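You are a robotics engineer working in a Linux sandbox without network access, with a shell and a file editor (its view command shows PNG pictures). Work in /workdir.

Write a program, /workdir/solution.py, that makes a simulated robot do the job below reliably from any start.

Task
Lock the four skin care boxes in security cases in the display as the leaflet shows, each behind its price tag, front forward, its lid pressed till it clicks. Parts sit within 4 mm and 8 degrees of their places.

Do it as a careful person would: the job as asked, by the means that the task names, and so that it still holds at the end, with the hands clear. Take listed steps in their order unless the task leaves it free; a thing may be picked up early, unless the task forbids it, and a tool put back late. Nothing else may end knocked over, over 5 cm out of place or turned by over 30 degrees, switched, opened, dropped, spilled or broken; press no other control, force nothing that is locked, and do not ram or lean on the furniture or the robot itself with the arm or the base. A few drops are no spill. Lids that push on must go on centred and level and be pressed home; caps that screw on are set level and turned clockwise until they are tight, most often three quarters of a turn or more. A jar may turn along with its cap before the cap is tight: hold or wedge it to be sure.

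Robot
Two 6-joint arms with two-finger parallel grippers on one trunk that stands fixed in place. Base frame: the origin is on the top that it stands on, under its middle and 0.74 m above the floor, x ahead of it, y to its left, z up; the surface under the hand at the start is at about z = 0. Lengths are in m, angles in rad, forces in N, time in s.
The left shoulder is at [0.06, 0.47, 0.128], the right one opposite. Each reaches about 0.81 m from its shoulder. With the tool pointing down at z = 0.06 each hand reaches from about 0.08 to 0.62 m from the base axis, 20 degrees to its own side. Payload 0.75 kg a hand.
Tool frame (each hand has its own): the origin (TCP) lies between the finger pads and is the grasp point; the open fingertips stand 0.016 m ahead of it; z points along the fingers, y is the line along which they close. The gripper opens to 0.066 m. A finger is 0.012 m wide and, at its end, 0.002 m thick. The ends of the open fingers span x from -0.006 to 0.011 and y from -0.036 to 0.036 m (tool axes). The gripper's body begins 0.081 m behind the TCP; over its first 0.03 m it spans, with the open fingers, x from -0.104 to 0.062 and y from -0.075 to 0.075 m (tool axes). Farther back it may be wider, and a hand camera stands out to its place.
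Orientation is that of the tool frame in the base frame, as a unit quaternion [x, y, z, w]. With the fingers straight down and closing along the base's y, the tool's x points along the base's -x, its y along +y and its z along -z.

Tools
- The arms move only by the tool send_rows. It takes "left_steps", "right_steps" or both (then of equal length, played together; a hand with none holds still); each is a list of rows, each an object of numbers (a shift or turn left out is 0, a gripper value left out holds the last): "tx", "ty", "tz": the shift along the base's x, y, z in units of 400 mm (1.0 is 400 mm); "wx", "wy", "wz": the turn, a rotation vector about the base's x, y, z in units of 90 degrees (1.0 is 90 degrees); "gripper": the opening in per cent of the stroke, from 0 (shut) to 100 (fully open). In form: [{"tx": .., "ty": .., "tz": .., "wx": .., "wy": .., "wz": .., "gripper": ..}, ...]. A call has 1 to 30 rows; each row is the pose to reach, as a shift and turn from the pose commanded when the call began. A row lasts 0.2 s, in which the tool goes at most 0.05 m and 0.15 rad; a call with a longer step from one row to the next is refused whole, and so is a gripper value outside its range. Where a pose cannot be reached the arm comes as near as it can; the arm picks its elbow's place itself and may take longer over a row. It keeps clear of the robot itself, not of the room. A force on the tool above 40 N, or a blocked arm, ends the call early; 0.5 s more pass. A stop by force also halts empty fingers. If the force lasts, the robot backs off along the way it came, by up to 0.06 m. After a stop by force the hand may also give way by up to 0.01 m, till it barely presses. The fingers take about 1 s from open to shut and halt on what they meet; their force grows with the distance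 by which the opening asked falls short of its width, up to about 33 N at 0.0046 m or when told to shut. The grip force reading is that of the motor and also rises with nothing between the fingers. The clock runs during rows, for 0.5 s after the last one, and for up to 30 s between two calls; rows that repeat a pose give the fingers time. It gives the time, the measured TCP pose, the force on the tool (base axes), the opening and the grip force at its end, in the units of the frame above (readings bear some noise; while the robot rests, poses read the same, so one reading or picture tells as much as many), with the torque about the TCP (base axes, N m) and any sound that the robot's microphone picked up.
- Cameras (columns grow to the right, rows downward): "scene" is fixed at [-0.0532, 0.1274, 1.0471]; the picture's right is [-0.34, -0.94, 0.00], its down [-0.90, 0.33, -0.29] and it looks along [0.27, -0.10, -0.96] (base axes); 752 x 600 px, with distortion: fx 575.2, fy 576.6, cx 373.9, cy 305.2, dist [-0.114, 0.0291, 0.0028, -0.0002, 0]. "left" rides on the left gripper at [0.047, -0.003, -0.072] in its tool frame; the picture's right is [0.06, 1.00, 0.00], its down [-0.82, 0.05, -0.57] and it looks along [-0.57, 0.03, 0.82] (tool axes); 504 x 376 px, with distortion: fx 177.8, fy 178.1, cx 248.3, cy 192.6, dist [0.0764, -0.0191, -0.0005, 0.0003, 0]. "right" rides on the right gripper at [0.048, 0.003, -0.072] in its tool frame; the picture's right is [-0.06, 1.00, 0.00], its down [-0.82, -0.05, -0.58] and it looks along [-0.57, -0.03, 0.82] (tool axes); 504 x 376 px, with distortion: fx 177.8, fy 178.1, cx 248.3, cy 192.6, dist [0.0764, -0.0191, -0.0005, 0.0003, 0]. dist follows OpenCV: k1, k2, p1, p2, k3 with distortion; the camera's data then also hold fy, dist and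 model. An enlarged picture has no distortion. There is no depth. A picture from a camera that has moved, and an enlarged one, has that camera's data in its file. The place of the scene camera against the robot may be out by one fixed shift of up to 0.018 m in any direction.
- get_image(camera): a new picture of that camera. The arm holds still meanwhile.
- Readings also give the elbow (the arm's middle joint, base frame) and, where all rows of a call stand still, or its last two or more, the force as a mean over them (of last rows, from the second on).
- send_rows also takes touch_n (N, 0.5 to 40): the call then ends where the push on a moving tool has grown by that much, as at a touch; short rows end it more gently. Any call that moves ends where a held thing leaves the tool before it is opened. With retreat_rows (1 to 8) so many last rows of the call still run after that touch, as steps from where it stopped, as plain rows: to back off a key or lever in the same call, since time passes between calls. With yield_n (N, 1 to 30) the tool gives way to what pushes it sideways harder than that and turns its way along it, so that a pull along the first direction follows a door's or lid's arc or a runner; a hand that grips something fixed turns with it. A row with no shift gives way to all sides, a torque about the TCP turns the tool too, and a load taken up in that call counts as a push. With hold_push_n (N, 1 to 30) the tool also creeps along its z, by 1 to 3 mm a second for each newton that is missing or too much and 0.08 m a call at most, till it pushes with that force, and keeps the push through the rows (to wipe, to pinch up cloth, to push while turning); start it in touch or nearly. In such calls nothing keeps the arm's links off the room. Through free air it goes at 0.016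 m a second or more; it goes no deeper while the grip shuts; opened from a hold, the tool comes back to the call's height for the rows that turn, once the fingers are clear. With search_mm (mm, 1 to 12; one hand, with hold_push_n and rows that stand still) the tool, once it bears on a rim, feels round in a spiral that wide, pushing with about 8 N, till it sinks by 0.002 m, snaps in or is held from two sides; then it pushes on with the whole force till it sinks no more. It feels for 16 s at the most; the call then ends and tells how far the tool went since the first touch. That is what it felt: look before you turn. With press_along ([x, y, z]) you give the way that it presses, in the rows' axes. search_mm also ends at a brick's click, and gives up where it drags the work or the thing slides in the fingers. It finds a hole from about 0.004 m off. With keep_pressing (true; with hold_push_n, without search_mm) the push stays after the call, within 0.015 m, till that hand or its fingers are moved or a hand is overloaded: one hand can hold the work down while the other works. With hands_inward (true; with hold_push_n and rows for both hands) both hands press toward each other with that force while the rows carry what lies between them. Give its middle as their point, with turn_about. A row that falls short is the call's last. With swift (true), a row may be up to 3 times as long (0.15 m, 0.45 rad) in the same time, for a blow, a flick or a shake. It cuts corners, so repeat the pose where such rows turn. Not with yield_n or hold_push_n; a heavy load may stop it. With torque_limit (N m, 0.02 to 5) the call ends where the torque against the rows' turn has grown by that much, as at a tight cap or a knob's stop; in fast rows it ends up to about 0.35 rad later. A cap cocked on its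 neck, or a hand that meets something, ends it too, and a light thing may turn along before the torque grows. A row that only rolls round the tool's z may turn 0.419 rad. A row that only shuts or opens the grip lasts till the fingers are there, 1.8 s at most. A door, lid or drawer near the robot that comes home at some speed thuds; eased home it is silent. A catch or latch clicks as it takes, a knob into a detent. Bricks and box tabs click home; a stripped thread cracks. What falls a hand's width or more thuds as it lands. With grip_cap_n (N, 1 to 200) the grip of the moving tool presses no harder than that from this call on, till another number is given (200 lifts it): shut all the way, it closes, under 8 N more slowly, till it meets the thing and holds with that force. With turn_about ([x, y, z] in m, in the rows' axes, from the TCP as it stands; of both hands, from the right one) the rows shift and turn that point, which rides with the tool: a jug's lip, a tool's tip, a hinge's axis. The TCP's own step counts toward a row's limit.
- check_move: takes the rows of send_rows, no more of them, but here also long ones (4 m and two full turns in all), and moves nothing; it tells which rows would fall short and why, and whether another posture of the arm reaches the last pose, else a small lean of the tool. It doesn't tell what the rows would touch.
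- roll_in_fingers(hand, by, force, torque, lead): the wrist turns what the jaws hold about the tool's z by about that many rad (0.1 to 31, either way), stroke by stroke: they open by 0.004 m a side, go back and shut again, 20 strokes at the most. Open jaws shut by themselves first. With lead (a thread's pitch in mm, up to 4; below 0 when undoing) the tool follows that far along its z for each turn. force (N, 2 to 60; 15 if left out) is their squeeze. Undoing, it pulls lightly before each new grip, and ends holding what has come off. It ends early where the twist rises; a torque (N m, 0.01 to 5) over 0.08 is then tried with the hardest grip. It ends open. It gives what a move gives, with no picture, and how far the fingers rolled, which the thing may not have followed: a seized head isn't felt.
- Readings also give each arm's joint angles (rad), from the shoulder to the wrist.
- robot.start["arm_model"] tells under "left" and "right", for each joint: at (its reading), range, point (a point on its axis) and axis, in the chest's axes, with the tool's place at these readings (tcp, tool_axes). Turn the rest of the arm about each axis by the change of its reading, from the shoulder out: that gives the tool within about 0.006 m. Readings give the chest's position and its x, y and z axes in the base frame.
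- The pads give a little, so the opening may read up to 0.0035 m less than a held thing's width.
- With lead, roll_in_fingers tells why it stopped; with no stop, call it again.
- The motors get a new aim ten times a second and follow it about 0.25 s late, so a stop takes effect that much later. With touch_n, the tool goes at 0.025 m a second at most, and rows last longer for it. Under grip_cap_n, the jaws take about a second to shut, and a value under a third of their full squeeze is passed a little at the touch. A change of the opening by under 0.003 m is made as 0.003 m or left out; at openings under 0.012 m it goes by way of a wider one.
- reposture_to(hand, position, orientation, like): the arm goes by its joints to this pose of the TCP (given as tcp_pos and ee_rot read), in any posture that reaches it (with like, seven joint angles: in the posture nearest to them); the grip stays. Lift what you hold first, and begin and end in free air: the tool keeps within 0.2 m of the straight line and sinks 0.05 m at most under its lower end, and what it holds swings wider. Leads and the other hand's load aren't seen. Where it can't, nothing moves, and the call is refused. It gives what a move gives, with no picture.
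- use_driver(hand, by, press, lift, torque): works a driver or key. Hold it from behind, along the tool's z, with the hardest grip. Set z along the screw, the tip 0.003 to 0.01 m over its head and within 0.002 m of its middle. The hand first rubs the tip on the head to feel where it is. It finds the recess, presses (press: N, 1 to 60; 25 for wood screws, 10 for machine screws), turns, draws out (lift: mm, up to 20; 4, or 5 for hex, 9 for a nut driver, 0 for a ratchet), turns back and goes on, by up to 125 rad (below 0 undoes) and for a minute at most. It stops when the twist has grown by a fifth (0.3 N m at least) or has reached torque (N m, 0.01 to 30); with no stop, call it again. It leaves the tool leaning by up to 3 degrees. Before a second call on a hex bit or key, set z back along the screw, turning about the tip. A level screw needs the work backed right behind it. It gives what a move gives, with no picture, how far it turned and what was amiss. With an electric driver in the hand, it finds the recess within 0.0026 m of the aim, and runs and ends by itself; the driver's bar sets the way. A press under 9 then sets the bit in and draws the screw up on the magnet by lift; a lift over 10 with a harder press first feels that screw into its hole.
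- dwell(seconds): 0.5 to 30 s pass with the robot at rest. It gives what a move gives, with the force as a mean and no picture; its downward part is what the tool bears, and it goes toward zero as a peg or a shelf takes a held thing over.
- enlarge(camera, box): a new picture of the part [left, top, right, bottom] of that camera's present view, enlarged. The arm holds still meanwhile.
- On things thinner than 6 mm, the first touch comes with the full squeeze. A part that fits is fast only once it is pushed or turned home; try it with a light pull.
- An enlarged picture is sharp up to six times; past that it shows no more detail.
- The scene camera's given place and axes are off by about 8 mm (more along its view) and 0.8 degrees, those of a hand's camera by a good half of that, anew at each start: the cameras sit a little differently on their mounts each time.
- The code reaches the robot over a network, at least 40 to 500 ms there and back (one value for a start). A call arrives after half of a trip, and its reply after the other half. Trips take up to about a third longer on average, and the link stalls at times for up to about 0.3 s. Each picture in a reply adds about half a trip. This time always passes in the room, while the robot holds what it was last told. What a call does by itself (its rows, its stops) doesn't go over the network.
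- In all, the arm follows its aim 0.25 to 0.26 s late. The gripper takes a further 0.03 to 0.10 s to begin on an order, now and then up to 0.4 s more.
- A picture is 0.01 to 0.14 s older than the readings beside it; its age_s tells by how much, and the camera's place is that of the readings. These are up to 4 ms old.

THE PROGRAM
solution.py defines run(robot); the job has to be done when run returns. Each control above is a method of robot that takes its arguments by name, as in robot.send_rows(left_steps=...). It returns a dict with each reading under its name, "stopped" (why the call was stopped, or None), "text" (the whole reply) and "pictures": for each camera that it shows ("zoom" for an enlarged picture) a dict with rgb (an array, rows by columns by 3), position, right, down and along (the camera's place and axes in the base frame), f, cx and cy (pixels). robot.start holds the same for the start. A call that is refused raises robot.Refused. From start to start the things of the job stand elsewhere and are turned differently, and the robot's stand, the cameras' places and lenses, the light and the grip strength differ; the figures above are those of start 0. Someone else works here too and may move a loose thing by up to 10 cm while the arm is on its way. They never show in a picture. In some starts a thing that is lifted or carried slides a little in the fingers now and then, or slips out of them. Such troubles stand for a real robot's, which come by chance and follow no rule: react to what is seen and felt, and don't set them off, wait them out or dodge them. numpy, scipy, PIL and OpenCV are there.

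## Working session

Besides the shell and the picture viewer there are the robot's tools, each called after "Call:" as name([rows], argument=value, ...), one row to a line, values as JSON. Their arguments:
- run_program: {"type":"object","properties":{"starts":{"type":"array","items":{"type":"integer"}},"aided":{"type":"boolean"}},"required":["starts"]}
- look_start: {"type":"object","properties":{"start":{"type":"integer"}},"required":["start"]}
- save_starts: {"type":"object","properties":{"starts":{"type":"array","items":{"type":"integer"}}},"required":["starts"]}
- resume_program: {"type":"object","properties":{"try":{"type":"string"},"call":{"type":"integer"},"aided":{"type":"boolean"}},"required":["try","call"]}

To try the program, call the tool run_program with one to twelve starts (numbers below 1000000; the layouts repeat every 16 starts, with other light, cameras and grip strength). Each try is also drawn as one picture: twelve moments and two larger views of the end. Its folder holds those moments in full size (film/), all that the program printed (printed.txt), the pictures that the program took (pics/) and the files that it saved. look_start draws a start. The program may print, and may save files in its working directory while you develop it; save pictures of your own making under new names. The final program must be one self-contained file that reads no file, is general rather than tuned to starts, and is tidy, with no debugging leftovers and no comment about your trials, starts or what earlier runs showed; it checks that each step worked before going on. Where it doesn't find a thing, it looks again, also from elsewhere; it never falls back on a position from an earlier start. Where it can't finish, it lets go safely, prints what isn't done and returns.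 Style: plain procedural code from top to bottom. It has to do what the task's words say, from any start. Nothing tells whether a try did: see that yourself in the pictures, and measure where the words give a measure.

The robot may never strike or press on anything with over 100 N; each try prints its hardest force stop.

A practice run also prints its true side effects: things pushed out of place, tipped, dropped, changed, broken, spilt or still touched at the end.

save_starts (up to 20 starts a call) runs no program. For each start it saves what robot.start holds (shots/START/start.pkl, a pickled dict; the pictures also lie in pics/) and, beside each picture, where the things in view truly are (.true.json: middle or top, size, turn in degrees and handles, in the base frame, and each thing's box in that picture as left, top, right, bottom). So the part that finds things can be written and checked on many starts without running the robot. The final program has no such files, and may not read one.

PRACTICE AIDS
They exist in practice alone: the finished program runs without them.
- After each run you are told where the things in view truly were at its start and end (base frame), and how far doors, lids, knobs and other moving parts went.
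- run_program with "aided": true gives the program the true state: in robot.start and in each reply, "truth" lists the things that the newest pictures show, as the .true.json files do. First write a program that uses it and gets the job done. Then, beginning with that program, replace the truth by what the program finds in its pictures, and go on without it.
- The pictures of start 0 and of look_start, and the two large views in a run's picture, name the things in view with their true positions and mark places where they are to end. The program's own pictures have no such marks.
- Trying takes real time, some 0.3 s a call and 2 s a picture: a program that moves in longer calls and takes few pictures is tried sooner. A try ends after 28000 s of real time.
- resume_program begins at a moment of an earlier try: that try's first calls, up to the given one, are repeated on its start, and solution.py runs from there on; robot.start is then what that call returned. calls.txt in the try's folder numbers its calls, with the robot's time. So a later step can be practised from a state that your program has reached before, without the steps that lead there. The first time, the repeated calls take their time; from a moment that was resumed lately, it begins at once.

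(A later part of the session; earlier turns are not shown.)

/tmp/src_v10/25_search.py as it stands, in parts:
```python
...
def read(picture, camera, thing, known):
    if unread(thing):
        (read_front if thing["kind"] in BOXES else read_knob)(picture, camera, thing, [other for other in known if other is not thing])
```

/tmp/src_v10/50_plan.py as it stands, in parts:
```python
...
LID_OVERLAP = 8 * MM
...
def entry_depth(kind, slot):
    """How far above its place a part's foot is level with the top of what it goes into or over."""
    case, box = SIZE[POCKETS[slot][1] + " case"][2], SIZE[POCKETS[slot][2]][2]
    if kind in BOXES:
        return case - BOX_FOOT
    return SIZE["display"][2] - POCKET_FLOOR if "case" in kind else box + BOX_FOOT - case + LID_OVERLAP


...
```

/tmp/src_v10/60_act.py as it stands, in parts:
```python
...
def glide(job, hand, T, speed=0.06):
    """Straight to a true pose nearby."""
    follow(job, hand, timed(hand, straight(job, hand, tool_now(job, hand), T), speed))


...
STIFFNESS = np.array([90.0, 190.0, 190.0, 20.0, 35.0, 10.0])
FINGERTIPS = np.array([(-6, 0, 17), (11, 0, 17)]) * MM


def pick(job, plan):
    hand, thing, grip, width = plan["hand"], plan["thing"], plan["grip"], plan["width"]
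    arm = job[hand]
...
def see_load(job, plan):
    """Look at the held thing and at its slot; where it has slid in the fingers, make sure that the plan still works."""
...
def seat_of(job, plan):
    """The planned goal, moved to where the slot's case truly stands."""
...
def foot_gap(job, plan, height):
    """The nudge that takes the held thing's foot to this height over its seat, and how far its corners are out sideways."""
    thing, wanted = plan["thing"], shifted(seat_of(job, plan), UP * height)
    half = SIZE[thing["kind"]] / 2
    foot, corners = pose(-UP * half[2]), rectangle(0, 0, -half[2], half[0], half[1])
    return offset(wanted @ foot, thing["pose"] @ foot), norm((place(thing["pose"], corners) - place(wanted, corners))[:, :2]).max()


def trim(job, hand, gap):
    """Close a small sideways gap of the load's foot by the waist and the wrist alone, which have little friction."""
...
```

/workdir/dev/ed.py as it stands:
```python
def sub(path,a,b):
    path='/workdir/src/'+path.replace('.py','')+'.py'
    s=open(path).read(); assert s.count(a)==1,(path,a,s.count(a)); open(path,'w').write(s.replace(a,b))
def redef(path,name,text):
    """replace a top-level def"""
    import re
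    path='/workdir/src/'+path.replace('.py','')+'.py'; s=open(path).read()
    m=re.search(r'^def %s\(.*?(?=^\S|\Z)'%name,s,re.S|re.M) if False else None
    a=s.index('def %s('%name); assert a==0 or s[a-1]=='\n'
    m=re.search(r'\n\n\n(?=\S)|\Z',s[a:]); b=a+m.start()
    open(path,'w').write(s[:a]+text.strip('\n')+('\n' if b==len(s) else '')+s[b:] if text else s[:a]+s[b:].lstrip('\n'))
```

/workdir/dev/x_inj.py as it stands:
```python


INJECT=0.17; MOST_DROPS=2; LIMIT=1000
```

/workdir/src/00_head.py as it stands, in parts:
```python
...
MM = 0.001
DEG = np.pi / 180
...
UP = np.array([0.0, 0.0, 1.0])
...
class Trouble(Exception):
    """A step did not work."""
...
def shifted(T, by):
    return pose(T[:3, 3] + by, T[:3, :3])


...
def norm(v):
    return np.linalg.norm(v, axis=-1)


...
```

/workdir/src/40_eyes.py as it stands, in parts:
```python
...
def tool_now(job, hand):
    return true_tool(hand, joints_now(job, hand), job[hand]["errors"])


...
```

```bash
cd /workdir; for s in 157 149 151 148; do echo "=== $s"; grep -n -B14 -A8 "TROUBLE" runs/048_start$s/log.txt | cut -c1-210 | head -75; done
```

```text
=== 157
42-  L028 #88 t=121 l ok 0.8s arm[ -0.1   0.5   1.1 |-0.01  0.05 -0.26] inhand[  0.2   0.1   3.3 |-0.13 -0.04 -0.15] dc:1.00/6 sf:0.93/26 *tc:0.77/58
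43-  SLID 0.8s [ -0.5   0.1   4.0 | 0.28  0.96  0.17]
44-  L029 #90 t=127 l ok 0.8s arm[ -1.0  -0.9  -0.4 | 0.28 -0.39  0.22] inhand[  0.1  -0.0   3.9 | 0.12  0.40  0.16] goal[ -0.6   0.1  26.0 | 0.21 -0.57  0.15] d:0.84/158 dc:1.00/48 tl:1.00/6 wl:0.94/31 wc:1.00
45-  L030 #92 t=129 l ok 0.1s arm[  0.1  -0.0  -0.1 | 0.02 -0.12  0.11] inhand[  0.1   0.0  -0.0 |-0.07  0.05 -0.09] goal[  0.3  -0.0  22.6 | 0.19 -0.29  0.20] d:0.84/158 dc:1.00/49 tl:0.89/6 wl:0.97/30 wc:1.00
46-  L031 #94 t=131 l ok 0.1s arm[ -0.1  -0.2  -0.2 | 0.02  0.02 -0.06] inhand[ -0.3   0.2   0.2 |-0.38 -0.25 -0.23] goal[ -0.2   0.2  13.3 | 0.46  0.10  0.64] d:0.86/165 dc:0.95/43 tl:0.86/4 wl:0.91/31 wc:1.00
47-  L032 #98 t=134 l ok 0.1s arm[  0.0   0.2   0.3 | 0.05 -0.04  0.07] d:0.72/172 dc:1.00/52 tl:1.00/5 wl:1.00/33 wc:1.00/29 tc:1.00/36
48-  PUT slot 0 [ -0.2  -0.5   0.0 | 0.00 -0.00 -0.06]
49-VISIT #98 [ 0.127 -0.229  0.049]
50-  L033 #102 t=148 r ok 0.1s arm[  0.2  -0.9   1.4 |-0.21  0.10  0.21] d:0.69/50 s:1.00/38 nc:1.00/22 wl:0.83/29 tl:0.96/18 tc:0.96/15
51-PICK #102 t=148 night cream [ 0.426 -0.362  0.031] right tilt 0 cost 0.0 slot 1 read
52-  L034 #104 t=153 r ok 0.1s arm[  0.4   0.7  -1.0 |-0.24  0.18 -0.03] d:0.57/145 nc:0.99/49 dc:1.00/25 tl:0.76/18 wl:0.97/51 tl:1.00/58 wc:0.66/18
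53-  L035 #106 t=155 r ok 0.1s arm[  0.1  -0.2   0.1 | 0.01 -0.07 -0.06] d:0.61/140 nc:1.00/57 dc:1.00/17 wl:1.00/13 tl:1.00/32 wc:0.56/11
54-  gripped 39.4 force 33
55-   #108 t=158 send_rows STOPPED stopped in row 4 (right hand): the held thing left the tool; the commanded pose is now the measured one 
56:  TROUBLE the right arm fell short: stopped in row 4 (right hand): the held thing left the tool; the commanded pose is now the measured one
57-  FITS1 night cream 0s m0.81 z31 t0  | m0.50 z28 t90  | m0.35 z28 t90 
58-VISIT #119 [ 0.426 -0.362  0.031]
59-  L036 #121 t=176 r ok 0.0s arm[  0.1  -0.5  -0.5 | 0.23  0.25 -0.20] sf:1.00/9 wl:0.99/63 tl:0.99/57
60-    cross m0.81 z31 t0  -> m0.90 z31 t0 
61-    cross m0.50 z28 t90  -> m0.54 z34 t88a 
62-    cross m0.35 z28 t90  -> m0.43 z28 t90 
63-  FOUND night cream [ 0.426 -0.363  0.031] m0.90 z31 t0  slot None
64-SURVEY #122 1.1s d(265,-41,13) s(127,-229,49) nc(426,-363,31) dc(376,35,30) sf(437,294,48) tl(148,161,17) wl(193,312,17) wl(248,-397,17) tl(339,-440,17) wc(265,4,33) tc(264,-158,51) wc(265,-84,33) tc(265,76,
--
136-  L084 #270 t=362 r ok 0.1s arm[ -0.4  -0.2   0.6 |-0.01  0.15  0.06] d:0.97/125 s:0.77/35 dc:0.98/7 wl:0.94/30 wl:0.54/83 wc:1.00/14 tc:0.88/17
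137-  PUT slot 1 [  0.4  -0.2   0.0 |-0.00  0.00  0.25]
138-PICK #295 t=362 wide lid [0.193 0.313 0.017] left tilt -9 cost 1.0 slot 2 
139-  L085 #299 t=378 l ok 0.1s arm[ -1.4   1.1  -1.2 |-0.18 -0.14 -0.10] d:0.70/67 s:0.67/31 dc:0.57/8 sf:0.83/16 tl:1.00/30 wl:1.00/82 wl:0.89/12
140-  L086 #301 t=380 l ok 0.1s arm[  0.2  -0.8  -0.1 |-0.04 -0.11 -0.05] d:0.69/69 s:0.55/23 dc:0.48/6 sf:0.59/6 tl:1.00/34 wl:1.00/80 wl:0.72/11
141-  gripped 53.4 force 33
142-  L087 #304 t=383 l ok 0.2s arm[ -0.3   0.2  -0.0 | 0.14 -0.11  0.09] inhand[  0.1   0.0   0.0 | 0.24  0.43  0.04] d:0.69/67 s:0.66/32 dc:0.57/8 sf:0.84/16 tl:1.00/17 wl:0.87/12 tc:0.85/7 *wl:0.95/74
143-  L088 #306 t=389 l ok 0.1s arm[  0.4  -0.9  -0.6 |-0.01  0.39  0.16] inhand[  0.1  -0.0  -0.0 |-0.01 -0.10 -0.02] goal[ -1.1  -0.2  34.1 | 0.44  0.18 -0.10] d:0.85/46 dc:0.47/4 sf:1.00/17 wl:0.50/18 tl:1.0
144-  L089 #308 t=390 l ok 0.1s arm[  0.3   0.0  -0.2 |-0.14  0.12 -0.05] inhand[ -0.1   0.0   0.1 |-0.02 -0.05 -0.04] goal[ -0.3   0.6  24.1 | 0.18  0.37 -0.15] d:0.79/40 sf:1.00/23 wl:0.54/18 tl:0.99/21 tc:1.
145-  L090 #310 t=392 l ok 0.1s arm[ -0.3   0.1   0.6 | 0.09 -0.02 -0.03] inhand[  0.0   0.0  -0.1 |-0.06 -0.09  0.05] goal[  1.2   0.6  15.2 | 0.59  0.35 -0.21] d:0.82/38 sf:0.85/28 wl:0.61/18 tl:1.00/20 tc:0.
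146-  L091 #312 t=393 l ok 0.1s arm[  0.1  -0.2  -0.2 | 0.01 -0.13  0.04] inhand[  0.0  -0.0  -0.0 | 0.03  0.06 -0.04] goal[  1.5   0.4   9.7 | 0.25 -0.10  0.33] d:0.77/38 sf:0.87/30 wl:0.61/18 tl:1.00/18 tc:0.
147-  L092 #314 t=394 l ok 0.1s arm[  0.1  -0.1   0.0 | 0.05  0.01  0.01] inhand[ -0.0   0.0   0.0 |-0.04  0.03  0.02] goal[  0.3  -0.0  10.0 | 0.18  0.01  0.07] d:0.81/38 sf:0.87/30 wl:0.60/18 tl:0.97/18 tc:0.
148-  L093 #316 t=396 l ok 0.1s arm[ -0.1  -0.1   0.1 |-0.03 -0.02  0.03] inhand[  0.0   0.0  -0.0 |-0.04 -0.01  0.02] goal[  0.0  -0.3   3.4 | 0.13 -0.06  0.02] d:0.78/34 sf:0.88/32 wl:0.56/18 tl:1.00/16 tc:0.
149-   #319 t=400 send_rows STOPPED stopped in row 4 (left hand): the force on the tool passed its limit at 40 N (the readings are from after the stop); the commanded pose is now the measured one heard: snap
150:  TROUBLE the left arm fell short: stopped in row 4 (left hand): the force on the tool passed its limit at 40 N (the readings are from after the stop); the commanded pose is now the measured one
151-  L094 #322 t=402 l ok 0.1s arm[  0.0   0.2   0.1 |-0.02 -0.10  0.01] d:0.96/90 sf:0.93/29 wl:0.79/80 wl:0.39/17 tl:1.00/20 tc:1.00/17
152-  PUT slot 2 [  0.1   0.5  -0.0 |-0.00 -0.00  0.03]
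153-PICK #342 t=402 tall lid [0.147 0.161 0.017] left tilt 0 cost 0.0 slot 0 
154-  L095 #348 t=421 l ok 0.0s arm[ -0.1  -0.3   0.1 |-0.09 -0.04 -0.01] d:0.75/28 tl:0.97/67
155-  L096 #350 t=423 l ok 0.0s arm[ -0.1  -0.6  -0.0 | 0.06 -0.26 -0.04] tl:0.92/68
156-  gripped 47.4 force 33
157-  L097 #353 t=426 l ok 0.1s arm[  0.1   0.2  -0.0 |-0.00  0.13  0.00] inhand[  0.1  -0.0   0.2 |-0.28  0.57 -0.03] d:0.76/29 *tl:0.91/58
158-  L098 #355 t=431 l ok 0.1s arm[  0.5   1.1  -2.1 | 0.15  0.02 -0.06] inhand[ -0.1   0.0   0.0 | 0.17 -0.07  0.13] goal[  0.5   1.8  35.9 | 0.40  0.04 -0.45] d:0.96/65 s:0.39/9 wl:0.80/40 tc:1.00/11 *tl:0.9
=== 149
17-  L012 #45 t=53 l ok 0.1s arm[ -0.5   0.2  -0.3 | 0.13 -0.17  0.15] d:0.45/78 dc:1.00/39 wl:1.00/22 tc:0.86/69 wc:0.87/12 tc:1.00/9 wc:0.95/30
18-  gripped 41.4 force 33
19-  L013 #48 t=56 l ok 0.1s arm[  0.6   0.1   0.6 | 0.03  0.04 -0.12] inhand[ -0.1   0.1  -0.0 |-0.42 -0.12 -0.16] d:0.35/21 nc:0.74/18 dc:0.79/32 tl:0.87/5 wl:1.00/41 tc:0.72/21 wc:0.91/40 *tc:0.85/61
20-  L014 #50 t=61 l ok 0.1s arm[ -0.4  -0.6  -0.7 |-0.02 -0.18  0.08] inhand[  0.3  -0.1  -0.2 | 0.35  0.21  0.23] goal[ -0.1  -0.9  32.8 | 0.13  0.16 -0.14] d:0.70/278 s:0.99/23 dc:1.00/58 tl:0.99/56 tl:0.88/
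21-  L015 #52 t=62 l ok 0.1s arm[ -0.0   0.1   0.1 | 0.04 -0.01 -0.07] inhand[ -0.0  -0.0  -0.0 | 0.05 -0.02  0.10] goal[ -0.6  -0.2  23.5 | 0.22  0.29 -0.12] d:0.68/280 s:0.98/24 dc:1.00/61 tl:1.00/56 tl:0.85/
22-  L016 #54 t=64 l ok 0.1s arm[  0.2   0.3  -0.1 |-0.04  0.15 -0.01] inhand[  0.6   0.0  -0.2 |-0.06  0.58 -0.04] goal[  0.4   1.6  13.2 | 0.83  0.33  0.09] d:0.65/293 s:0.98/19 dc:1.00/63 tl:1.00/57 tl:0.82/
23-  L017 #58 t=68 l ok 0.1s arm[ -0.1  -0.4   0.1 |-0.03 -0.09  0.03] d:0.80/295 s:1.00/35 dc:1.00/54 tl:0.99/55 tc:1.00/36 tc:0.98/17 wc:0.93/39
24-  PUT slot 0 [ -0.0  -0.6   0.0 |-0.00 -0.00 -0.22]
25-PICK #58 t=68 wide case [ 0.375 -0.045  0.025] left tilt -18 cost 2.9 slot 1 
26-  L018 #60 t=73 l ok 0.2s arm[  0.8  -1.2   0.8 |-0.20 -0.05  0.06] d:0.52/108 nc:0.83/11 wl:0.89/17 tl:0.79/21 wc:1.00/17 tc:0.75/27 wc:0.94/102
27-  L019 #62 t=75 l ok 0.2s arm[ -0.3   0.3  -0.2 | 0.11  0.02  0.01] d:0.76/47 nc:0.98/13 wl:0.67/24 tl:0.68/23 tc:0.20/9 wc:0.76/93
28-  gripped 47.2 force 33
29-  L020 #65 t=78 l ok 0.2s arm[ -0.5   0.3  -0.1 |-0.10 -0.13  0.06] inhand[ -0.2  -0.1   0.3 |-0.02 -0.50 -0.18] d:0.54/113 wl:0.97/6 tl:0.81/21 wc:0.95/21 tc:0.91/13 *wc:0.75/80
30-  L021 #68 t=88 l ok 1.1s arm[  1.2   0.5  -0.3 | 0.35  0.39 -0.04] inhand[  0.1   0.3  -0.2 |-0.41 -0.12  0.51] goal[  0.4  -2.2  32.9 | 0.22  1.32 -0.91] d:0.70/130 dc:1.00/7 sf:0.86/26 wl:0.65/27 tc:0.63/
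31:  TROUBLE the wide case slid in the fingers
32-  L022 #71 t=93 l ok 0.1s arm[ -0.3  -0.2  -0.1 | 0.21 -0.11 -0.03] inhand[ -0.0   0.0   0.3 |-1.64  0.12 -0.35] goal[ -0.1  -1.9 115.4 | 0.35  2.76  0.17] d:1.00/63 dc:0.76/23 sf:0.83/22 tl:0.44/14 wl:0.86/
33-  L023 #74 t=105 l ok 0.8s arm[ -0.3  -0.1   0.5 |-0.15 -0.16  0.05] inhand[ -0.0  -0.2  -0.0 | 0.43 -0.09 -0.26] goal[ -1.3  -0.8  15.3 | 0.20 -0.15 -0.19] tl:1.00/23 *wc:0.65/83
34-  L024 #78 t=110 l ok 0.1s arm[ -0.3  -0.1  -0.3 | 0.11 -0.03 -0.08] tl:0.98/42 wc:0.72/100
35-  PUT slot None [  0.1   0.1   0.0 | 0.00  0.01 -0.75]
36-SURVEY #84 0.1s d(265,60,13) s(165,-112,49) nc(442,-205,31) dc(359,189,30) sf(323,483,49) tl(167,217,17) wl(155,-244,17) wl(218,423,17) tl(223,-367,17) tc(265,176,51) wc(265,16,33) tc(432,-133,43) wc(140,101
37-PICK #84 t=123 wide case [0.14  0.101 0.025] left tilt 0 cost 1.3 slot 1 
38-  L025 #86 t=131 l ok 0.1s arm[  0.3   0.6   0.2 |-0.34  0.22  0.07] d:0.77/141 s:1.00/13 dc:0.86/29 tl:0.98/43 tc:0.80/17 wc:0.82/21 wc:0.90/100
39-  L026 #88 t=133 l ok 0.1s arm[ -0.2  -0.0  -0.1 | 0.12 -0.06 -0.10] d:0.73/163 dc:1.00/21 tl:0.90/21 wc:1.00/22 wc:0.75/99
--
149-  L101 #522 t=466 r ok 0.0s arm[ -0.6  -2.8   0.1 |-0.42 -0.22  0.22] tl:0.92/67
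150-  L102 #524 t=468 r ok 0.0s arm[  0.2   0.2  -0.1 | 0.01 -0.06  0.01] tl:0.94/67
151-  L103 #526 t=470 r ok 0.0s arm[  0.5   0.3  -0.4 | 0.16 -0.12 -0.03] tl:1.00/68
152-  L104 #528 t=471 r ok 0.0s arm[  0.0  -0.1   0.0 | 0.06 -0.04  0.01] tl:1.00/70
153-  gripped 47.2 force 33
154-  L105 #531 t=474 r FAIL 0.0s arm[ -0.1   0.7   0.2 |-0.03  0.15  0.02] inhand[  0.3  -0.0  -0.2 | 0.22  0.30 -0.27] *tl:1.00/58
155-  L106 #533 t=480 r ok 0.2s arm[ -0.6   1.4  -1.2 | 0.12  0.09 -0.17] inhand[ -0.2  -0.0   0.2 | 0.05  0.28  0.32] goal[ -0.9   0.8  31.6 |-0.06  0.50 -0.10] d:0.96/74 sf:0.38/6 wl:0.30/40 tc:1.00/9 *tl:0.9
156-  L107 #535 t=482 r ok 0.2s arm[ -0.0  -0.0  -0.0 | 0.08 -0.11 -0.02] inhand[ -0.0   0.0   0.0 |-0.03 -0.04  0.18] goal[ -0.7   0.1  31.9 | 0.65 -0.12 -0.65] d:0.95/75 sf:0.40/6 wl:0.29/40 tc:1.00/9 *tl:0.8
157-  L108 #537 t=484 r ok 0.1s arm[  0.1   0.2  -0.2 | 0.03  0.02  0.13] inhand[ -0.1  -0.0  -0.1 | 0.06 -0.40  0.07] goal[  2.4  -1.0  16.1 |-0.20 -0.18 -0.75] d:0.96/60 sf:0.42/5 wl:0.62/36 *tl:1.00/59
158-  L109 #539 t=485 r ok 0.1s arm[  0.0   0.0   0.1 | 0.06  0.02  0.02] inhand[ -0.0   0.0  -0.0 |-0.01 -0.11 -0.14] goal[  1.9  -0.5  13.9 |-0.03 -0.08  0.01] d:0.95/60 sf:0.52/5 wl:0.55/36 *tl:1.00/59
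159-  L110 #541 t=487 r ok 0.1s arm[ -0.0   0.0  -0.1 | 0.04  0.01  0.02] inhand[ -0.0   0.0  -0.0 |-0.06 -0.09 -0.04] goal[  1.5  -0.4  13.8 |-0.07 -0.13  0.07] d:0.96/59 sf:0.62/5 wl:0.55/36 *tl:1.00/59
160-  L111 #543 t=488 r ok 0.1s arm[  0.1   0.1  -0.3 |-0.03 -0.00  0.01] inhand[ -0.0  -0.0   0.0 | 0.06  0.05  0.08] goal[ -0.5  -0.4  13.6 |-0.21  0.25 -0.10] d:0.95/59 sf:0.54/5 wl:0.56/36 *tl:1.00/59
161-  L112 #545 t=490 r ok 0.1s arm[  0.0  -0.2   0.3 |-0.01  0.01  0.01] inhand[  0.1  -0.0  -0.1 | 0.32 -0.24 -0.07] goal[  1.1   0.9  13.3 | 0.11  0.18  0.10] d:0.99/56 sf:0.74/4 wl:0.56/39 *tl:0.98/57
162-  L113 #547 t=492 r ok 0.1s arm[ -0.1   0.1   0.1 | 0.01 -0.05 -0.01] inhand[ -0.0   0.0  -0.2 | 0.48 -1.05 -0.02] goal[  1.4   1.6  13.4 | 0.13  0.06  0.10] d:0.98/58 wl:0.56/40 *tl:0.98/57
163:  TROUBLE the tall lid does not go in
164-  L114 #550 t=494 r ok 0.2s arm[ -0.1  -0.5  -0.2 |-0.03  0.06 -0.11] inhand[ -0.0   0.0  -0.1 | 0.00 -0.19 -0.06] goal[ -0.0   1.3  49.1 |-0.10  0.06 -0.12] d:0.96/76 sf:0.34/6 wl:0.46/48 tc:1.00/9 *tl:0.9
165-  L115 #553 t=504 r ok 0.3s arm[ -0.2   2.1   0.8 |-0.25  0.17 -0.06] inhand[  0.1   0.0   0.1 | 0.19  0.28 -0.13] goal[ -2.5   0.6   8.3 |-1.05  0.19  0.54] d:0.78/98 s:0.91/6 nc:0.98/5 dc:0.25/5 wl:0.32/1
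166-  L116 #557 t=509 r ok 0.2s arm[ -0.2  -0.4   0.8 | 0.11  0.36  0.15] d:0.74/120 s:0.82/22 sf:0.85/7 wl:0.59/31 wl:0.65/53 tl:1.00/67 tc:0.89/11
167-  PUT slot None [ -0.9  -0.6   0.0 |-0.00  0.00 -0.35]
168-SURVEY #565 0.3s d(265,60,13) s(264,176,61) nc(264,102,43) dc(265,17,43) sf(264,-55,61) tl(167,218,16) wl(265,16,67) wl(265,104,67) tl(139,-1,17) tc(264,177,51) wc(265,16,33) tc(265,-57,51) wc(264,103,33) [
169-PICK #571 t=521 tall lid [0.167 0.218 0.016] left tilt 0 cost 0.5 slot 0 
170-  L117 #574 t=533 l ok 0.0s arm[  0.2   1.0  -0.1 |-0.12  0.27 -0.15] d:0.96/42 tl:0.99/68 tl:1.00/12
171-  L118 #576 t=535 l ok 0.0s arm[ -0.0  -0.1  -0.0 |-0.09  0.12  0.08] d:1.00/17 tl:0.92/69
=== 151
108-  PUT slot 0 [  0.1  -1.3   0.0 |-0.00  0.00  0.05]
109-PICK #229 t=288 wide lid [0.268 0.391 0.016] left tilt -0 cost 0.0 slot 1 
110-  L078 #231 t=294 l ok 0.0s arm[ -1.0   0.9  -1.9 |-0.34  0.07  0.03] wl:0.99/84
111-  L079 #233 t=295 l ok 0.0s arm[  0.2   0.1   0.2 | 0.45 -0.05  0.04] wl:1.00/82
112-  gripped 53.4 force 33
113-  L080 #236 t=298 l FAIL 0.0s arm[  0.0  -0.3   0.3 |-0.11  0.05 -0.03] inhand[  0.1   0.1   0.1 |-0.58  0.60  0.05] *wl:1.00/75
114-  L081 #238 t=303 l ok 0.1s arm[ -0.6  -0.7   0.6 | 0.23 -0.10 -0.17] inhand[ -0.1  -0.1  -0.1 | 0.14 -0.17 -0.14] goal[ -2.4  -0.4  38.2 | 0.27 -0.21  0.13] d:0.99/64 s:1.00/20 dc:0.88/7 wc:1.00/14 *wl:0.8
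115-  L082 #240 t=304 l ok 0.5s arm[ -0.2  -0.1  -0.0 | 0.03 -0.10  0.02] inhand[  0.0   0.0   0.0 |-0.13  0.08  0.06] goal[ -0.1  -1.2  28.5 | 0.16 -0.06 -0.18] d:0.97/58 s:0.96/26 dc:0.75/8 wc:1.00/13 tc:1.00
116-  L083 #242 t=306 l ok 0.1s arm[ -0.1   0.1   0.0 | 0.01 -0.10 -0.02] inhand[  0.0   0.0   0.0 |-0.02 -0.06  0.04] goal[ -0.7   0.0  27.0 | 0.48 -0.05 -0.25] d:0.96/63 s:1.00/26 dc:0.51/7 wc:1.00/12 tc:1.00
117-  L084 #244 t=307 l ok 0.1s arm[  0.1   0.1   0.1 |-0.12 -0.03 -0.02] inhand[  0.0  -0.1  -0.1 | 0.21 -0.05 -0.12] goal[  1.7  -0.9  18.8 | 0.32 -0.17  0.17] d:0.96/58 s:0.82/30 dc:0.64/8 wc:1.00/12 tc:1.00
118-  L085 #246 t=309 l ok 0.5s arm[  0.1   0.2  -0.1 | 0.00  0.03 -0.05] inhand[  0.0   0.1   0.0 |-0.27  0.17  0.17] goal[  1.0  -0.6  14.7 |-0.56  0.25 -0.22] d:0.91/58 s:0.89/33 dc:0.49/8 wc:1.00/12 tc:1.00
119-  L086 #248 t=310 l ok 0.5s arm[  0.1   0.1   0.4 | 0.00  0.00  0.01] inhand[ -0.0  -0.0   0.0 |-0.06 -0.10 -0.01] goal[  0.1  -0.6  14.8 |-0.12  0.05  0.44] d:0.98/57 s:0.88/32 dc:0.48/7 wc:1.00/12 tc:1.00
120-  L087 #250 t=312 l ok 0.5s arm[  0.1  -0.1  -0.1 |-0.07  0.01  0.03] inhand[ -0.0  -0.0  -0.3 |-0.40 -0.93 -0.03] goal[  1.0  -1.9  14.9 |-0.24 -0.30 -0.05] d:0.88/58 s:0.89/34 dc:0.68/9 wc:1.00/13 tc:1.00
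121-  L088 #252 t=314 l ok 0.1s arm[ -0.1   0.1   0.2 | 0.04 -0.01  0.00] inhand[ -0.0  -0.0  -0.2 |-0.15 -1.51 -0.18] goal[  1.6  -3.1  15.1 | 0.01 -0.59  0.24] d:0.82/45 s:0.89/34 dc:0.68/10 wc:1.00/13 tc:1.0
122:  TROUBLE the wide lid does not go in
123-  L089 #255 t=317 l ok 0.1s arm[ -0.5  -0.6  -1.6 |-0.05  0.16  0.04] inhand[ -0.1   0.0   0.1 | 0.04 -0.14 -0.05] goal[  2.2  -3.1  79.3 | 0.50 -0.86  0.74] d:0.83/75 dc:0.89/10 wc:1.00/20 *wl:0.88/75
124-  L090 #257 t=324 l FAIL 0.0s arm[  0.4   0.3   0.5 |-0.06  0.10 -0.01] inhand[  0.1  -0.0   0.0 | 0.10  0.06  0.16] goal[ -0.4   1.1  10.7 |-0.17  0.39  0.02] *wl:0.99/75
125-  L091 #261 t=328 l ok 0.0s arm[ -0.2  -0.3   1.9 |-0.10  0.31  0.01] wl:1.00/83
126-  PUT slot None [  0.2   0.9  -0.0 | 0.00 -0.01  0.07]
127-SURVEY #268 0.2s d(265,59,13) s(266,176,61) nc(265,104,43) dc(267,15,43) sf(266,-56,61) tl(124,250,16) wl(164,-283,16) wl(400,161,17) tl(420,-350,17) tc(266,-57,51) wc(266,14,33) tc(265,176,51) wc(266,103,3
128-PICK #284 t=337 wide lid [ 0.164 -0.283  0.016] right tilt 0 cost 0.0 slot 2 
129-  L092 #287 t=346 r ok 0.1s arm[ -1.9  -0.4  -0.3 |-0.49 -0.27  0.15] d:0.63/63 dc:0.12/7 sf:0.91/12 tl:0.98/11 wl:1.00/82 tc:1.00/6 wc:0.98/5
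130-  L093 #289 t=347 r ok 0.1s arm[  0.4   0.3  -0.5 | 0.19  0.27  0.03] d:0.56/47 sf:1.00/4 wl:0.98/80
=== 148
66-  L046 #127 t=218 r ok 0.1s arm[  0.1  -0.1  -0.1 |-0.01 -0.06 -0.13] inhand[ -0.0   0.0   0.0 |-0.04 -0.11  0.02] goal[ -0.7  -0.3  49.0 |-0.05  0.15  0.05] d:0.89/86 sf:0.87/24 tl:0.98/29 tc:0.76/13 wc:1.0
67-  L047 #129 t=220 r ok 0.1s arm[ -0.1   0.5  -0.2 |-0.10 -0.02  0.10] inhand[  0.2   0.0   0.0 |-0.08  0.25 -0.01] goal[ -0.8  -0.3  36.3 |-0.81  0.29  0.05] d:0.92/86 sf:0.87/26 tl:0.97/30 tc:0.87/26 wc:1.0
68-  L048 #133 t=226 r ok 0.1s arm[  0.1  -0.2   0.7 |-0.05 -0.03 -0.03] d:0.94/171 nc:0.87/42 sf:0.98/24 tl:0.99/29 tc:0.84/26 wc:1.00/26 wc:1.00/12
69-  PUT slot 1 [ -1.2   0.4  -0.0 |-0.00  0.00  0.07]
70-PICK #134 t=226 serum [ 0.179 -0.132  0.049] left tilt -18 cost 1.2 slot 0 read
71-  L049 #139 t=246 l ok 0.1s arm[  1.5   1.6   0.2 | 0.17  0.55  0.01] d:0.66/115 s:0.99/53 dc:1.00/9 wl:0.96/32 tl:1.00/21 tc:1.00/36 wc:0.91/11
72-  L050 #141 t=249 l ok 0.1s arm[ -0.1   0.8  -2.1 | 0.22  0.20 -0.02] d:0.66/118 s:1.00/67 dc:0.65/7 wl:1.00/13 tl:0.99/21 tc:0.81/27 wc:1.00/7
73-  L051 #143 t=250 l ok 0.1s arm[  0.2  -0.9   2.0 |-0.26 -0.12 -0.02] d:0.69/113 s:0.95/66 dc:0.20/9 wl:1.00/16 tl:0.98/20 tc:0.85/27
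74-  gripped 33.2 force 33
75-  L052 #146 t=254 l ok 0.1s arm[  0.1  -0.2  -0.3 |-0.03 -0.16 -0.05] inhand[ -0.5   0.7  -0.7 |-1.12  0.01  0.21] d:0.69/115 dc:1.00/8 wl:1.00/8 tl:0.85/3 tc:1.00/36 wc:0.90/10 *s:0.98/51
76-  L053 #148 t=259 l ok 0.1s arm[ -0.7   0.0  -0.7 |-0.38 -0.25  0.15] inhand[  0.7  -0.3   2.0 | 0.53 -0.02 -0.03] goal[ -1.4   0.2  93.6 |-0.23  0.37 -0.12] d:0.77/106 wl:0.88/4 tl:0.87/15 tc:0.72/7 tc:1.00
77-  L054 #150 t=261 l ok 0.1s arm[ -0.4   0.3  -0.1 | 0.11 -0.08 -0.05] inhand[ -0.1  -0.1  -0.0 | 0.12 -0.14  0.01] goal[ -0.1   0.4  88.5 |-0.18  0.20 -0.06] d:0.82/107 wl:1.00/4 tl:0.91/15 tc:0.74/11 tc:1.0
78-  L055 #152 t=264 l ok 0.1s arm[ -0.2   0.1   0.1 |-0.07 -0.04 -0.00] inhand[  0.4   0.0  -0.2 | 0.01  0.38  0.08] goal[ -0.2   0.7  77.5 | 0.03 -0.12 -0.49] d:0.81/109 wl:1.00/5 tl:0.93/15 tc:0.68/11 tc:1.0
79-  L056 #156 t=269 l ok 0.2s arm[  0.9  -0.2   0.8 | 0.08  0.29  0.11] d:0.83/188 s:0.43/46 nc:1.00/16 dc:0.96/16 wl:0.90/15 tl:0.77/16 tc:1.00/19
80:  TROUBLE the serum is not seen where it was set down
81-SURVEY #161 0.1s d(265,9,13) s(265,127,61) nc(263,54,43) dc(265,-36,43) sf(315,480,49) tl(228,275,16) wl(137,-250,17) tl(247,-338,17) wl(140,288,17) tc(265,-107,51) tc(265,126,51) wc(264,53,33) wc(265,-36,33
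82-PICK #162 t=279 sun fluid [0.315 0.48  0.049] left tilt -27 cost 1.9 slot 3 read
83-  L057 #164 t=287 l ok 0.2s arm[  0.3  -0.2   1.8 | 0.50 -0.39 -0.06] d:0.49/48 s:0.70/17 sf:1.00/61 tl:1.00/17 wl:0.55/11 tl:0.82/5 wl:1.00/11
84-  L058 #166 t=289 l ok 0.2s arm[  0.4  -0.1  -0.3 |-0.04 -0.09  0.03] d:0.51/46 s:0.83/18 dc:0.33/4 sf:1.00/70 tl:0.97/14 wl:0.57/12 tc:0.00/4
85-  gripped 33.2 force 33
86-  L059 #169 t=293 l ok 0.3s arm[  0.7  -0.0   0.2 | 0.26  0.18  0.03] inhand[ -0.2   0.3   0.1 |-0.67 -0.38 -0.15] d:0.62/23 s:0.80/17 wl:0.46/9 tl:0.77/5 wl:1.00/21 tc:0.00/5 tc:0.15/4 *sf:0.96/56
87-  L060 #172 t=302 l ok 0.1s arm[ -0.2  -0.1  -1.2 |-0.23  0.09 -0.15] inhand[  0.3   0.1  -0.1 |-0.24  0.07 -0.11] goal[ -1.1  -1.4  93.0 | 0.17  0.22  0.31] d:0.87/54 wl:1.00/40 tc:1.00/17 *sf:1.00/55
88-  L061 #174 t=304 l ok 0.1s arm[  0.3  -0.1  -0.6 |-0.02  0.04  0.07] inhand[  0.1  -0.2  -0.1 | 0.35  0.07  0.16] goal[  2.3   0.1  85.0 | 0.38  0.32 -0.34] d:0.86/57 wl:1.00/40 tc:1.00/15 *sf:0.99/56
```

```bash
cd /workdir && python - <<'E'
exec(open('/workdir/dev/ed.py').read())
redef('60_act','enter','''
def enter(job, plan, over, under, within):
    """Line the held thing up at one height above its seat, just over a rim, and take it down past that rim to another."""
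    hand, kind = plan["hand"], plan["thing"]["kind"]
    glide(job, hand, shifted(seat_of(job, plan), UP * over) @ job[hand]["grip"])
    for _ in range(10):
        see_load(job, plan)
        gap, sideways = foot_gap(job, plan, over)
        near = -4.5 * MM < gap[2] < 4 * MM and norm(gap[3:5]) < 2.2 * DEG and sideways < 5 * MM
        if sideways < within and (near or gap[2] > 0) or gap[2] > 7.5 * MM and sideways < 2.5 * MM:
            break
        if near:
            trim(job, hand, gap)
        else:
            glide(job, hand, shifted(seat_of(job, plan), UP * over) @ job[hand]["grip"])
        within += 0.15 * MM
    else:
        raise Trouble("the %s does not line up with its place" % kind)
    for _ in range(2):
        glide(job, hand, shifted(tool_now(job, hand), foot_gap(job, plan, under)[0][:3]), 0.03)
        see_load(job, plan)
        gap, sideways = foot_gap(job, plan, under)
        if gap[2] > -4 * MM and sideways < 4 * MM:
            return
    raise Trouble("the %s does not go in" % kind)
''')
E
grep -n "enter(" src/*.py; grep -h "goal\[" runs/048_start15[025]/log.txt | grep "\*[tw]l" | sed 's/.*goal/goal/' | cut -c1-48 | head -70
```

```text
src/60_act.py:165:def enter(job, plan, over, under, within):
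src/60_act.py:221:        enter(job, plan, entry_depth(lid["kind"], plan["slot"]), 1.2 * MM)
src/60_act.py:222:        enter(job, plan, LID_OVERLAP, 0.8 * MM)
src/60_act.py:242:        enter(job, plan, entry, 1.2 * MM)
goal[  0.2  -0.7  37.4 | 0.74 -0.56  0.38] d:1.0
goal[  0.9  -1.0  31.2 | 0.16 -0.06  0.40] d:0.9
goal[ -1.2   5.0  28.1 | 1.43  0.72  0.38] d:0.9
goal[ -0.0   0.7  27.7 | 0.28  0.18 -0.25] d:0.9
goal[ -1.4  -0.9  15.7 | 0.23  0.73 -0.32] d:0.9
goal[ -0.1  -0.8  12.7 | 0.19  0.13 -0.34] d:0.9
goal[ -1.5   2.0  10.5 | 1.12  0.78  0.24] d:0.9
goal[  0.4  -1.2  10.8 |-0.28 -0.23 -0.17] d:0.9
goal[ -0.4   1.0  11.1 | 0.36  0.02 -0.10] d:0.9
goal[ -0.5  -0.5   0.8 | 0.30  0.86 -0.00] d:0.9
goal[ -1.9  -0.0  34.1 |-0.11  0.14 -0.32] d:0.9
goal[  0.8  -1.2  26.9 |-0.27  0.33 -0.24] d:0.8
goal[  1.5  -0.1  24.0 |-0.15  0.01  0.10] d:0.7
goal[ -0.2  -0.2  29.6 | 0.04 -0.40  0.21] d:0.8
goal[ -0.6   0.2  19.1 |-0.20 -0.16  0.22] d:0.7
goal[  0.5  -0.4  13.1 |-0.03  0.09 -0.16] d:0.7
goal[  0.4  -0.4   2.0 |-0.04  0.16 -0.27] d:0.7
goal[  0.9  -1.5  39.2 | 0.18  0.08 -0.18] d:0.8
goal[  1.1  -1.2  29.1 |-0.24  0.29 -0.03] d:0.8
goal[  0.6  -0.8  27.8 |-0.26  0.20 -0.04] d:0.8
goal[ -1.0  -0.4  18.7 |-0.06  0.10 -0.28] d:0.8
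goal[ -1.1   0.1  11.4 |-0.19  0.13  0.05] d:0.7
goal[ -0.8  -0.4  10.3 |-0.31  0.13  0.14] d:0.8
goal[ -0.8  -0.4   9.0 |-0.47  0.18  0.11] d:0.7
goal[ -0.1   0.8   5.0 |-0.21  0.01  0.12] d:0.8
goal[  1.1  -0.2  37.6 |-0.07  0.37 -0.35] d:0.9
goal[ -0.2   0.6  28.4 | 0.06  0.02 -0.37] d:0.9
goal[ -0.1   0.1  19.0 | 0.39 -0.39  0.23] d:0.9
goal[  0.5   0.4  11.9 | 0.27 -0.28  0.55] d:0.9
goal[  0.0   0.3  10.0 | 0.35  0.19  0.10] d:0.9
goal[  0.7   0.0   3.4 | 0.22  0.31 -0.31] d:0.9
goal[  1.0  -0.4  35.5 | 1.07  0.74  0.17] d:0.9
goal[  1.2   0.6  30.3 |-0.09 -0.14  0.24] d:0.9
goal[  1.1   0.7  30.5 |-0.11 -0.07  0.24] d:0.9
goal[  0.9   0.7  30.6 |-0.22  0.09 -0.05] d:0.9
goal[ -0.3   0.3  16.2 |-0.18 -0.05  0.03] d:0.9
goal[ -0.5   0.7  10.3 | 0.50  0.39  0.04] d:0.9
goal[ -0.4   0.7   9.6 | 0.65  0.36  0.03] d:0.9
goal[  0.8  -0.7   9.2 | 0.30  0.17 -0.17] d:0.9
goal[  0.2   0.8   9.0 | 0.62  0.33 -0.03] d:0.8
goal[  0.9  -0.7   2.3 | 0.71  0.35 -0.06] d:0.9
goal[  1.1  -1.8  35.8 |-0.21  0.48 -0.62] d:0.8
goal[ -0.7   0.4  26.0 |-0.03 -0.13  0.04] d:0.8
goal[ -0.5   0.7  19.6 | 0.04 -0.33  0.21] d:0.8
goal[ -0.2  -0.3  12.7 |-0.32  0.09  0.19] d:0.6
goal[  0.5   0.6   3.1 |-0.12  0.25  0.06] d:0.7
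goal[ -1.7   0.1  35.6 |-0.02  0.67  0.17] d:0.8
goal[ -0.2  -0.1  27.6 |-0.33  0.23  0.21] d:0.7
goal[ -0.5   0.2  19.3 |-0.18  0.27  0.36] d:0.8
goal[ -0.4   0.2  12.6 | 0.03  0.50  0.23] d:0.7
goal[ -0.5  -0.3   3.1 | 0.06  0.36  0.76] d:0.8
goal[ -1.4   2.4  35.8 | 0.51  0.49  0.51] d:0.9
goal[ -0.2   0.7  28.0 | 0.27  0.21 -0.14] d:0.9
goal[ -0.4  -0.3  18.4 | 0.35  0.12 -0.03] d:0.9
goal[  0.1  -1.0  12.9 |-0.16  0.00  0.04] d:0.9
goal[ -1.1   1.6  12.5 | 0.68  0.21  0.00] d:0.9
goal[ -0.5   0.9  12.0 | 0.30  0.11  0.06] d:0.9
goal[ -0.5   0.5  11.8 | 0.15  0.24  0.05] d:0.9
goal[  0.5   0.7   2.9 |-0.38  0.09  0.13] d:0.9
goal[ -0.1  -0.8  35.8 | 0.33  0.98  0.05] d:0.8
goal[  0.5   0.2  28.6 | 0.27 -0.08 -0.07] d:0.8
goal[ -0.8   1.7  16.0 | 0.77  0.36  0.01] d:0.8
goal[ -0.3  -0.1  11.5 | 0.23  0.17 -0.09] d:0.8
goal[ -0.3  -0.2   1.7 | 0.09  0.44  0.06] d:0.8
goal[ -0.8  -0.3  37.3 | 0.58 -0.02 -0.12] d:0.8
goal[ -1.3  -0.4  28.2 |-0.07 -0.10 -0.04] d:0.7
goal[ -0.1  -1.2  25.7 |-0.36 -0.05 -0.00] d:0.7
goal[  0.6  -0.2  17.9 |-0.33 -0.04  0.01] d:0.7
goal[  0.5   1.1  12.4 | 2.51  0.03  0.08] d:0.8
goal[ -0.6  -0.6  10.8 |-0.87 -0.35 -0.00] d:0.7
```

```bash
cd /workdir && python - <<'E'
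exec(open('/workdir/dev/ed.py').read())
redef('60_act','enter','''
def enter(job, plan, over, under, within):
    """Line the held thing up at one height above its seat, just over a rim, and take it down past that rim to another."""
    hand, kind = plan["hand"], plan["thing"]["kind"]
    for attempt in range(11):
        gap, sideways = foot_gap(job, plan, over)
        near = -3.5 * MM < gap[2] < 4 * MM and norm(gap[3:5]) < 2.2 * DEG and sideways < 5 * MM
        if sideways < within + attempt * 0.13 * MM and (near or gap[2] > 0) or gap[2] > 7.5 * MM and sideways < 2.5 * MM:
            break
        if near:
            trim(job, hand, gap)
        else:
            glide(job, hand, shifted(seat_of(job, plan), UP * over) @ job[hand]["grip"])
        see_load(job, plan)
    else:
        raise Trouble("the %s does not line up with its place" % kind)
    for _ in range(2):
        glide(job, hand, shifted(tool_now(job, hand), foot_gap(job, plan, under)[0][:3]), 0.03)
        see_load(job, plan)
        gap, sideways = foot_gap(job, plan, under)
        if gap[2] > -4 * MM and sideways < 4 * MM:
            return
    raise Trouble("the %s does not go in" % kind)
''')
sub('60_act','''        enter(job, plan, entry_depth(lid["kind"], plan["slot"]), 1.2 * MM)
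        enter(job, plan, LID_OVERLAP, 0.8 * MM)
''','''        for rim, within in ((entry_depth(lid["kind"], plan["slot"]), 1.1 * MM), (LID_LEDGE, MM), (LID_OVERLAP, 0.8 * MM)):
            enter(job, plan, rim + 4.5 * MM, rim - 3 * MM - 2 * MM * (rim == LID_OVERLAP), within)
''')
sub('60_act','''        enter(job, plan, entry, 1.2 * MM)
''','''        enter(job, plan, entry + 5 * MM, entry - 5 * MM, 1.1 * MM)
''')
sub('60_act','''        for rim, within in ((entry_depth(lid["kind"], plan["slot"]), 1.1 * MM), (LID_LEDGE, MM), (LID_OVERLAP, 0.8 * MM)):
            enter(job, plan, rim + 4.5 * MM, rim - 3 * MM - 2 * MM * (rim == LID_OVERLAP), within)
''','''        for over, under, within in LID_STAGES:
            enter(job, plan, over, under, within)
''')
sub('60_act','''FINGERTIPS = np.array([(-6, 0, 17), (11, 0, 17)]) * MM
''','''FINGERTIPS = np.array([(-6, 0, 17), (11, 0, 17)]) * MM
# On its way down a lid's skirt passes the box's top, then its inner ledge does, then the skirt passes the case's rim.
# For each: the heights above its seat before and after, and how closely it is lined up.
LID_STAGES = np.array([(29, 20, 1.1), (19, 12, 1), (12, 3, 0.8)]) * MM
''')
E
sed -n '/^def lock/,/^def set_aside/p' src/60_act.py; ./build.sh dev dev/x_inj.py
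```

```text
def lock(job, plan):
    """Take a lid down over its box and press it home.  Once it has clicked, nothing but letting go is left."""
    hand, lid = plan["hand"], plan["thing"]
    try:
        for over, under, within in LID_STAGES:
            enter(job, plan, over, under, within)
        press(job, hand)
    except Trouble:
        if not lid["clicked"]:
            raise
        if tool_now(job, hand)[2, 3] > (seat_of(job, plan) @ job[hand]["grip"])[2, 3] + 4 * MM:
            glide(job, hand, seat_of(job, plan) @ job[hand]["grip"], 0.03)


def put(job, plan):
    hand, thing, slot = plan["hand"], plan["thing"], plan["slot"]
    arm, kind = job[hand], thing["kind"]
    entry = 0 if slot is None else entry_depth(kind, slot)
    travel(job, hand, shifted(plan["goal"], UP * (entry + 0.015)) @ arm["grip"])
    see_load(job, plan)
    if slot is None:
        glide(job, hand, plan["goal"] @ arm["grip"], 0.04)
    elif "lid" in kind:
        lock(job, plan)
    else:
        enter(job, plan, entry + 5 * MM, entry - 5 * MM, 1.1 * MM)
        seat = seat_of(job, plan)
        rim = seat[2, 3] - SIZE[kind][2] / 2 + entry
        tips = place(seat @ arm["grip"], FINGERTIPS)[:, 2].min()
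        glide(job, hand, shifted(seat, UP * max(0.7 * MM, rim + 11 * MM - tips)) @ arm["grip"])
    let_go(job, hand, seat_of(job, plan), slot)
    if not look(job, hand, [thing]) or thing["support"] < (0.35 if thing["clicked"] else 0.5):
        thing["missed"] = True
        raise Trouble("the %s is not seen where it was set down" % kind)


def set_aside(job, hand):
2304 solution.py
```

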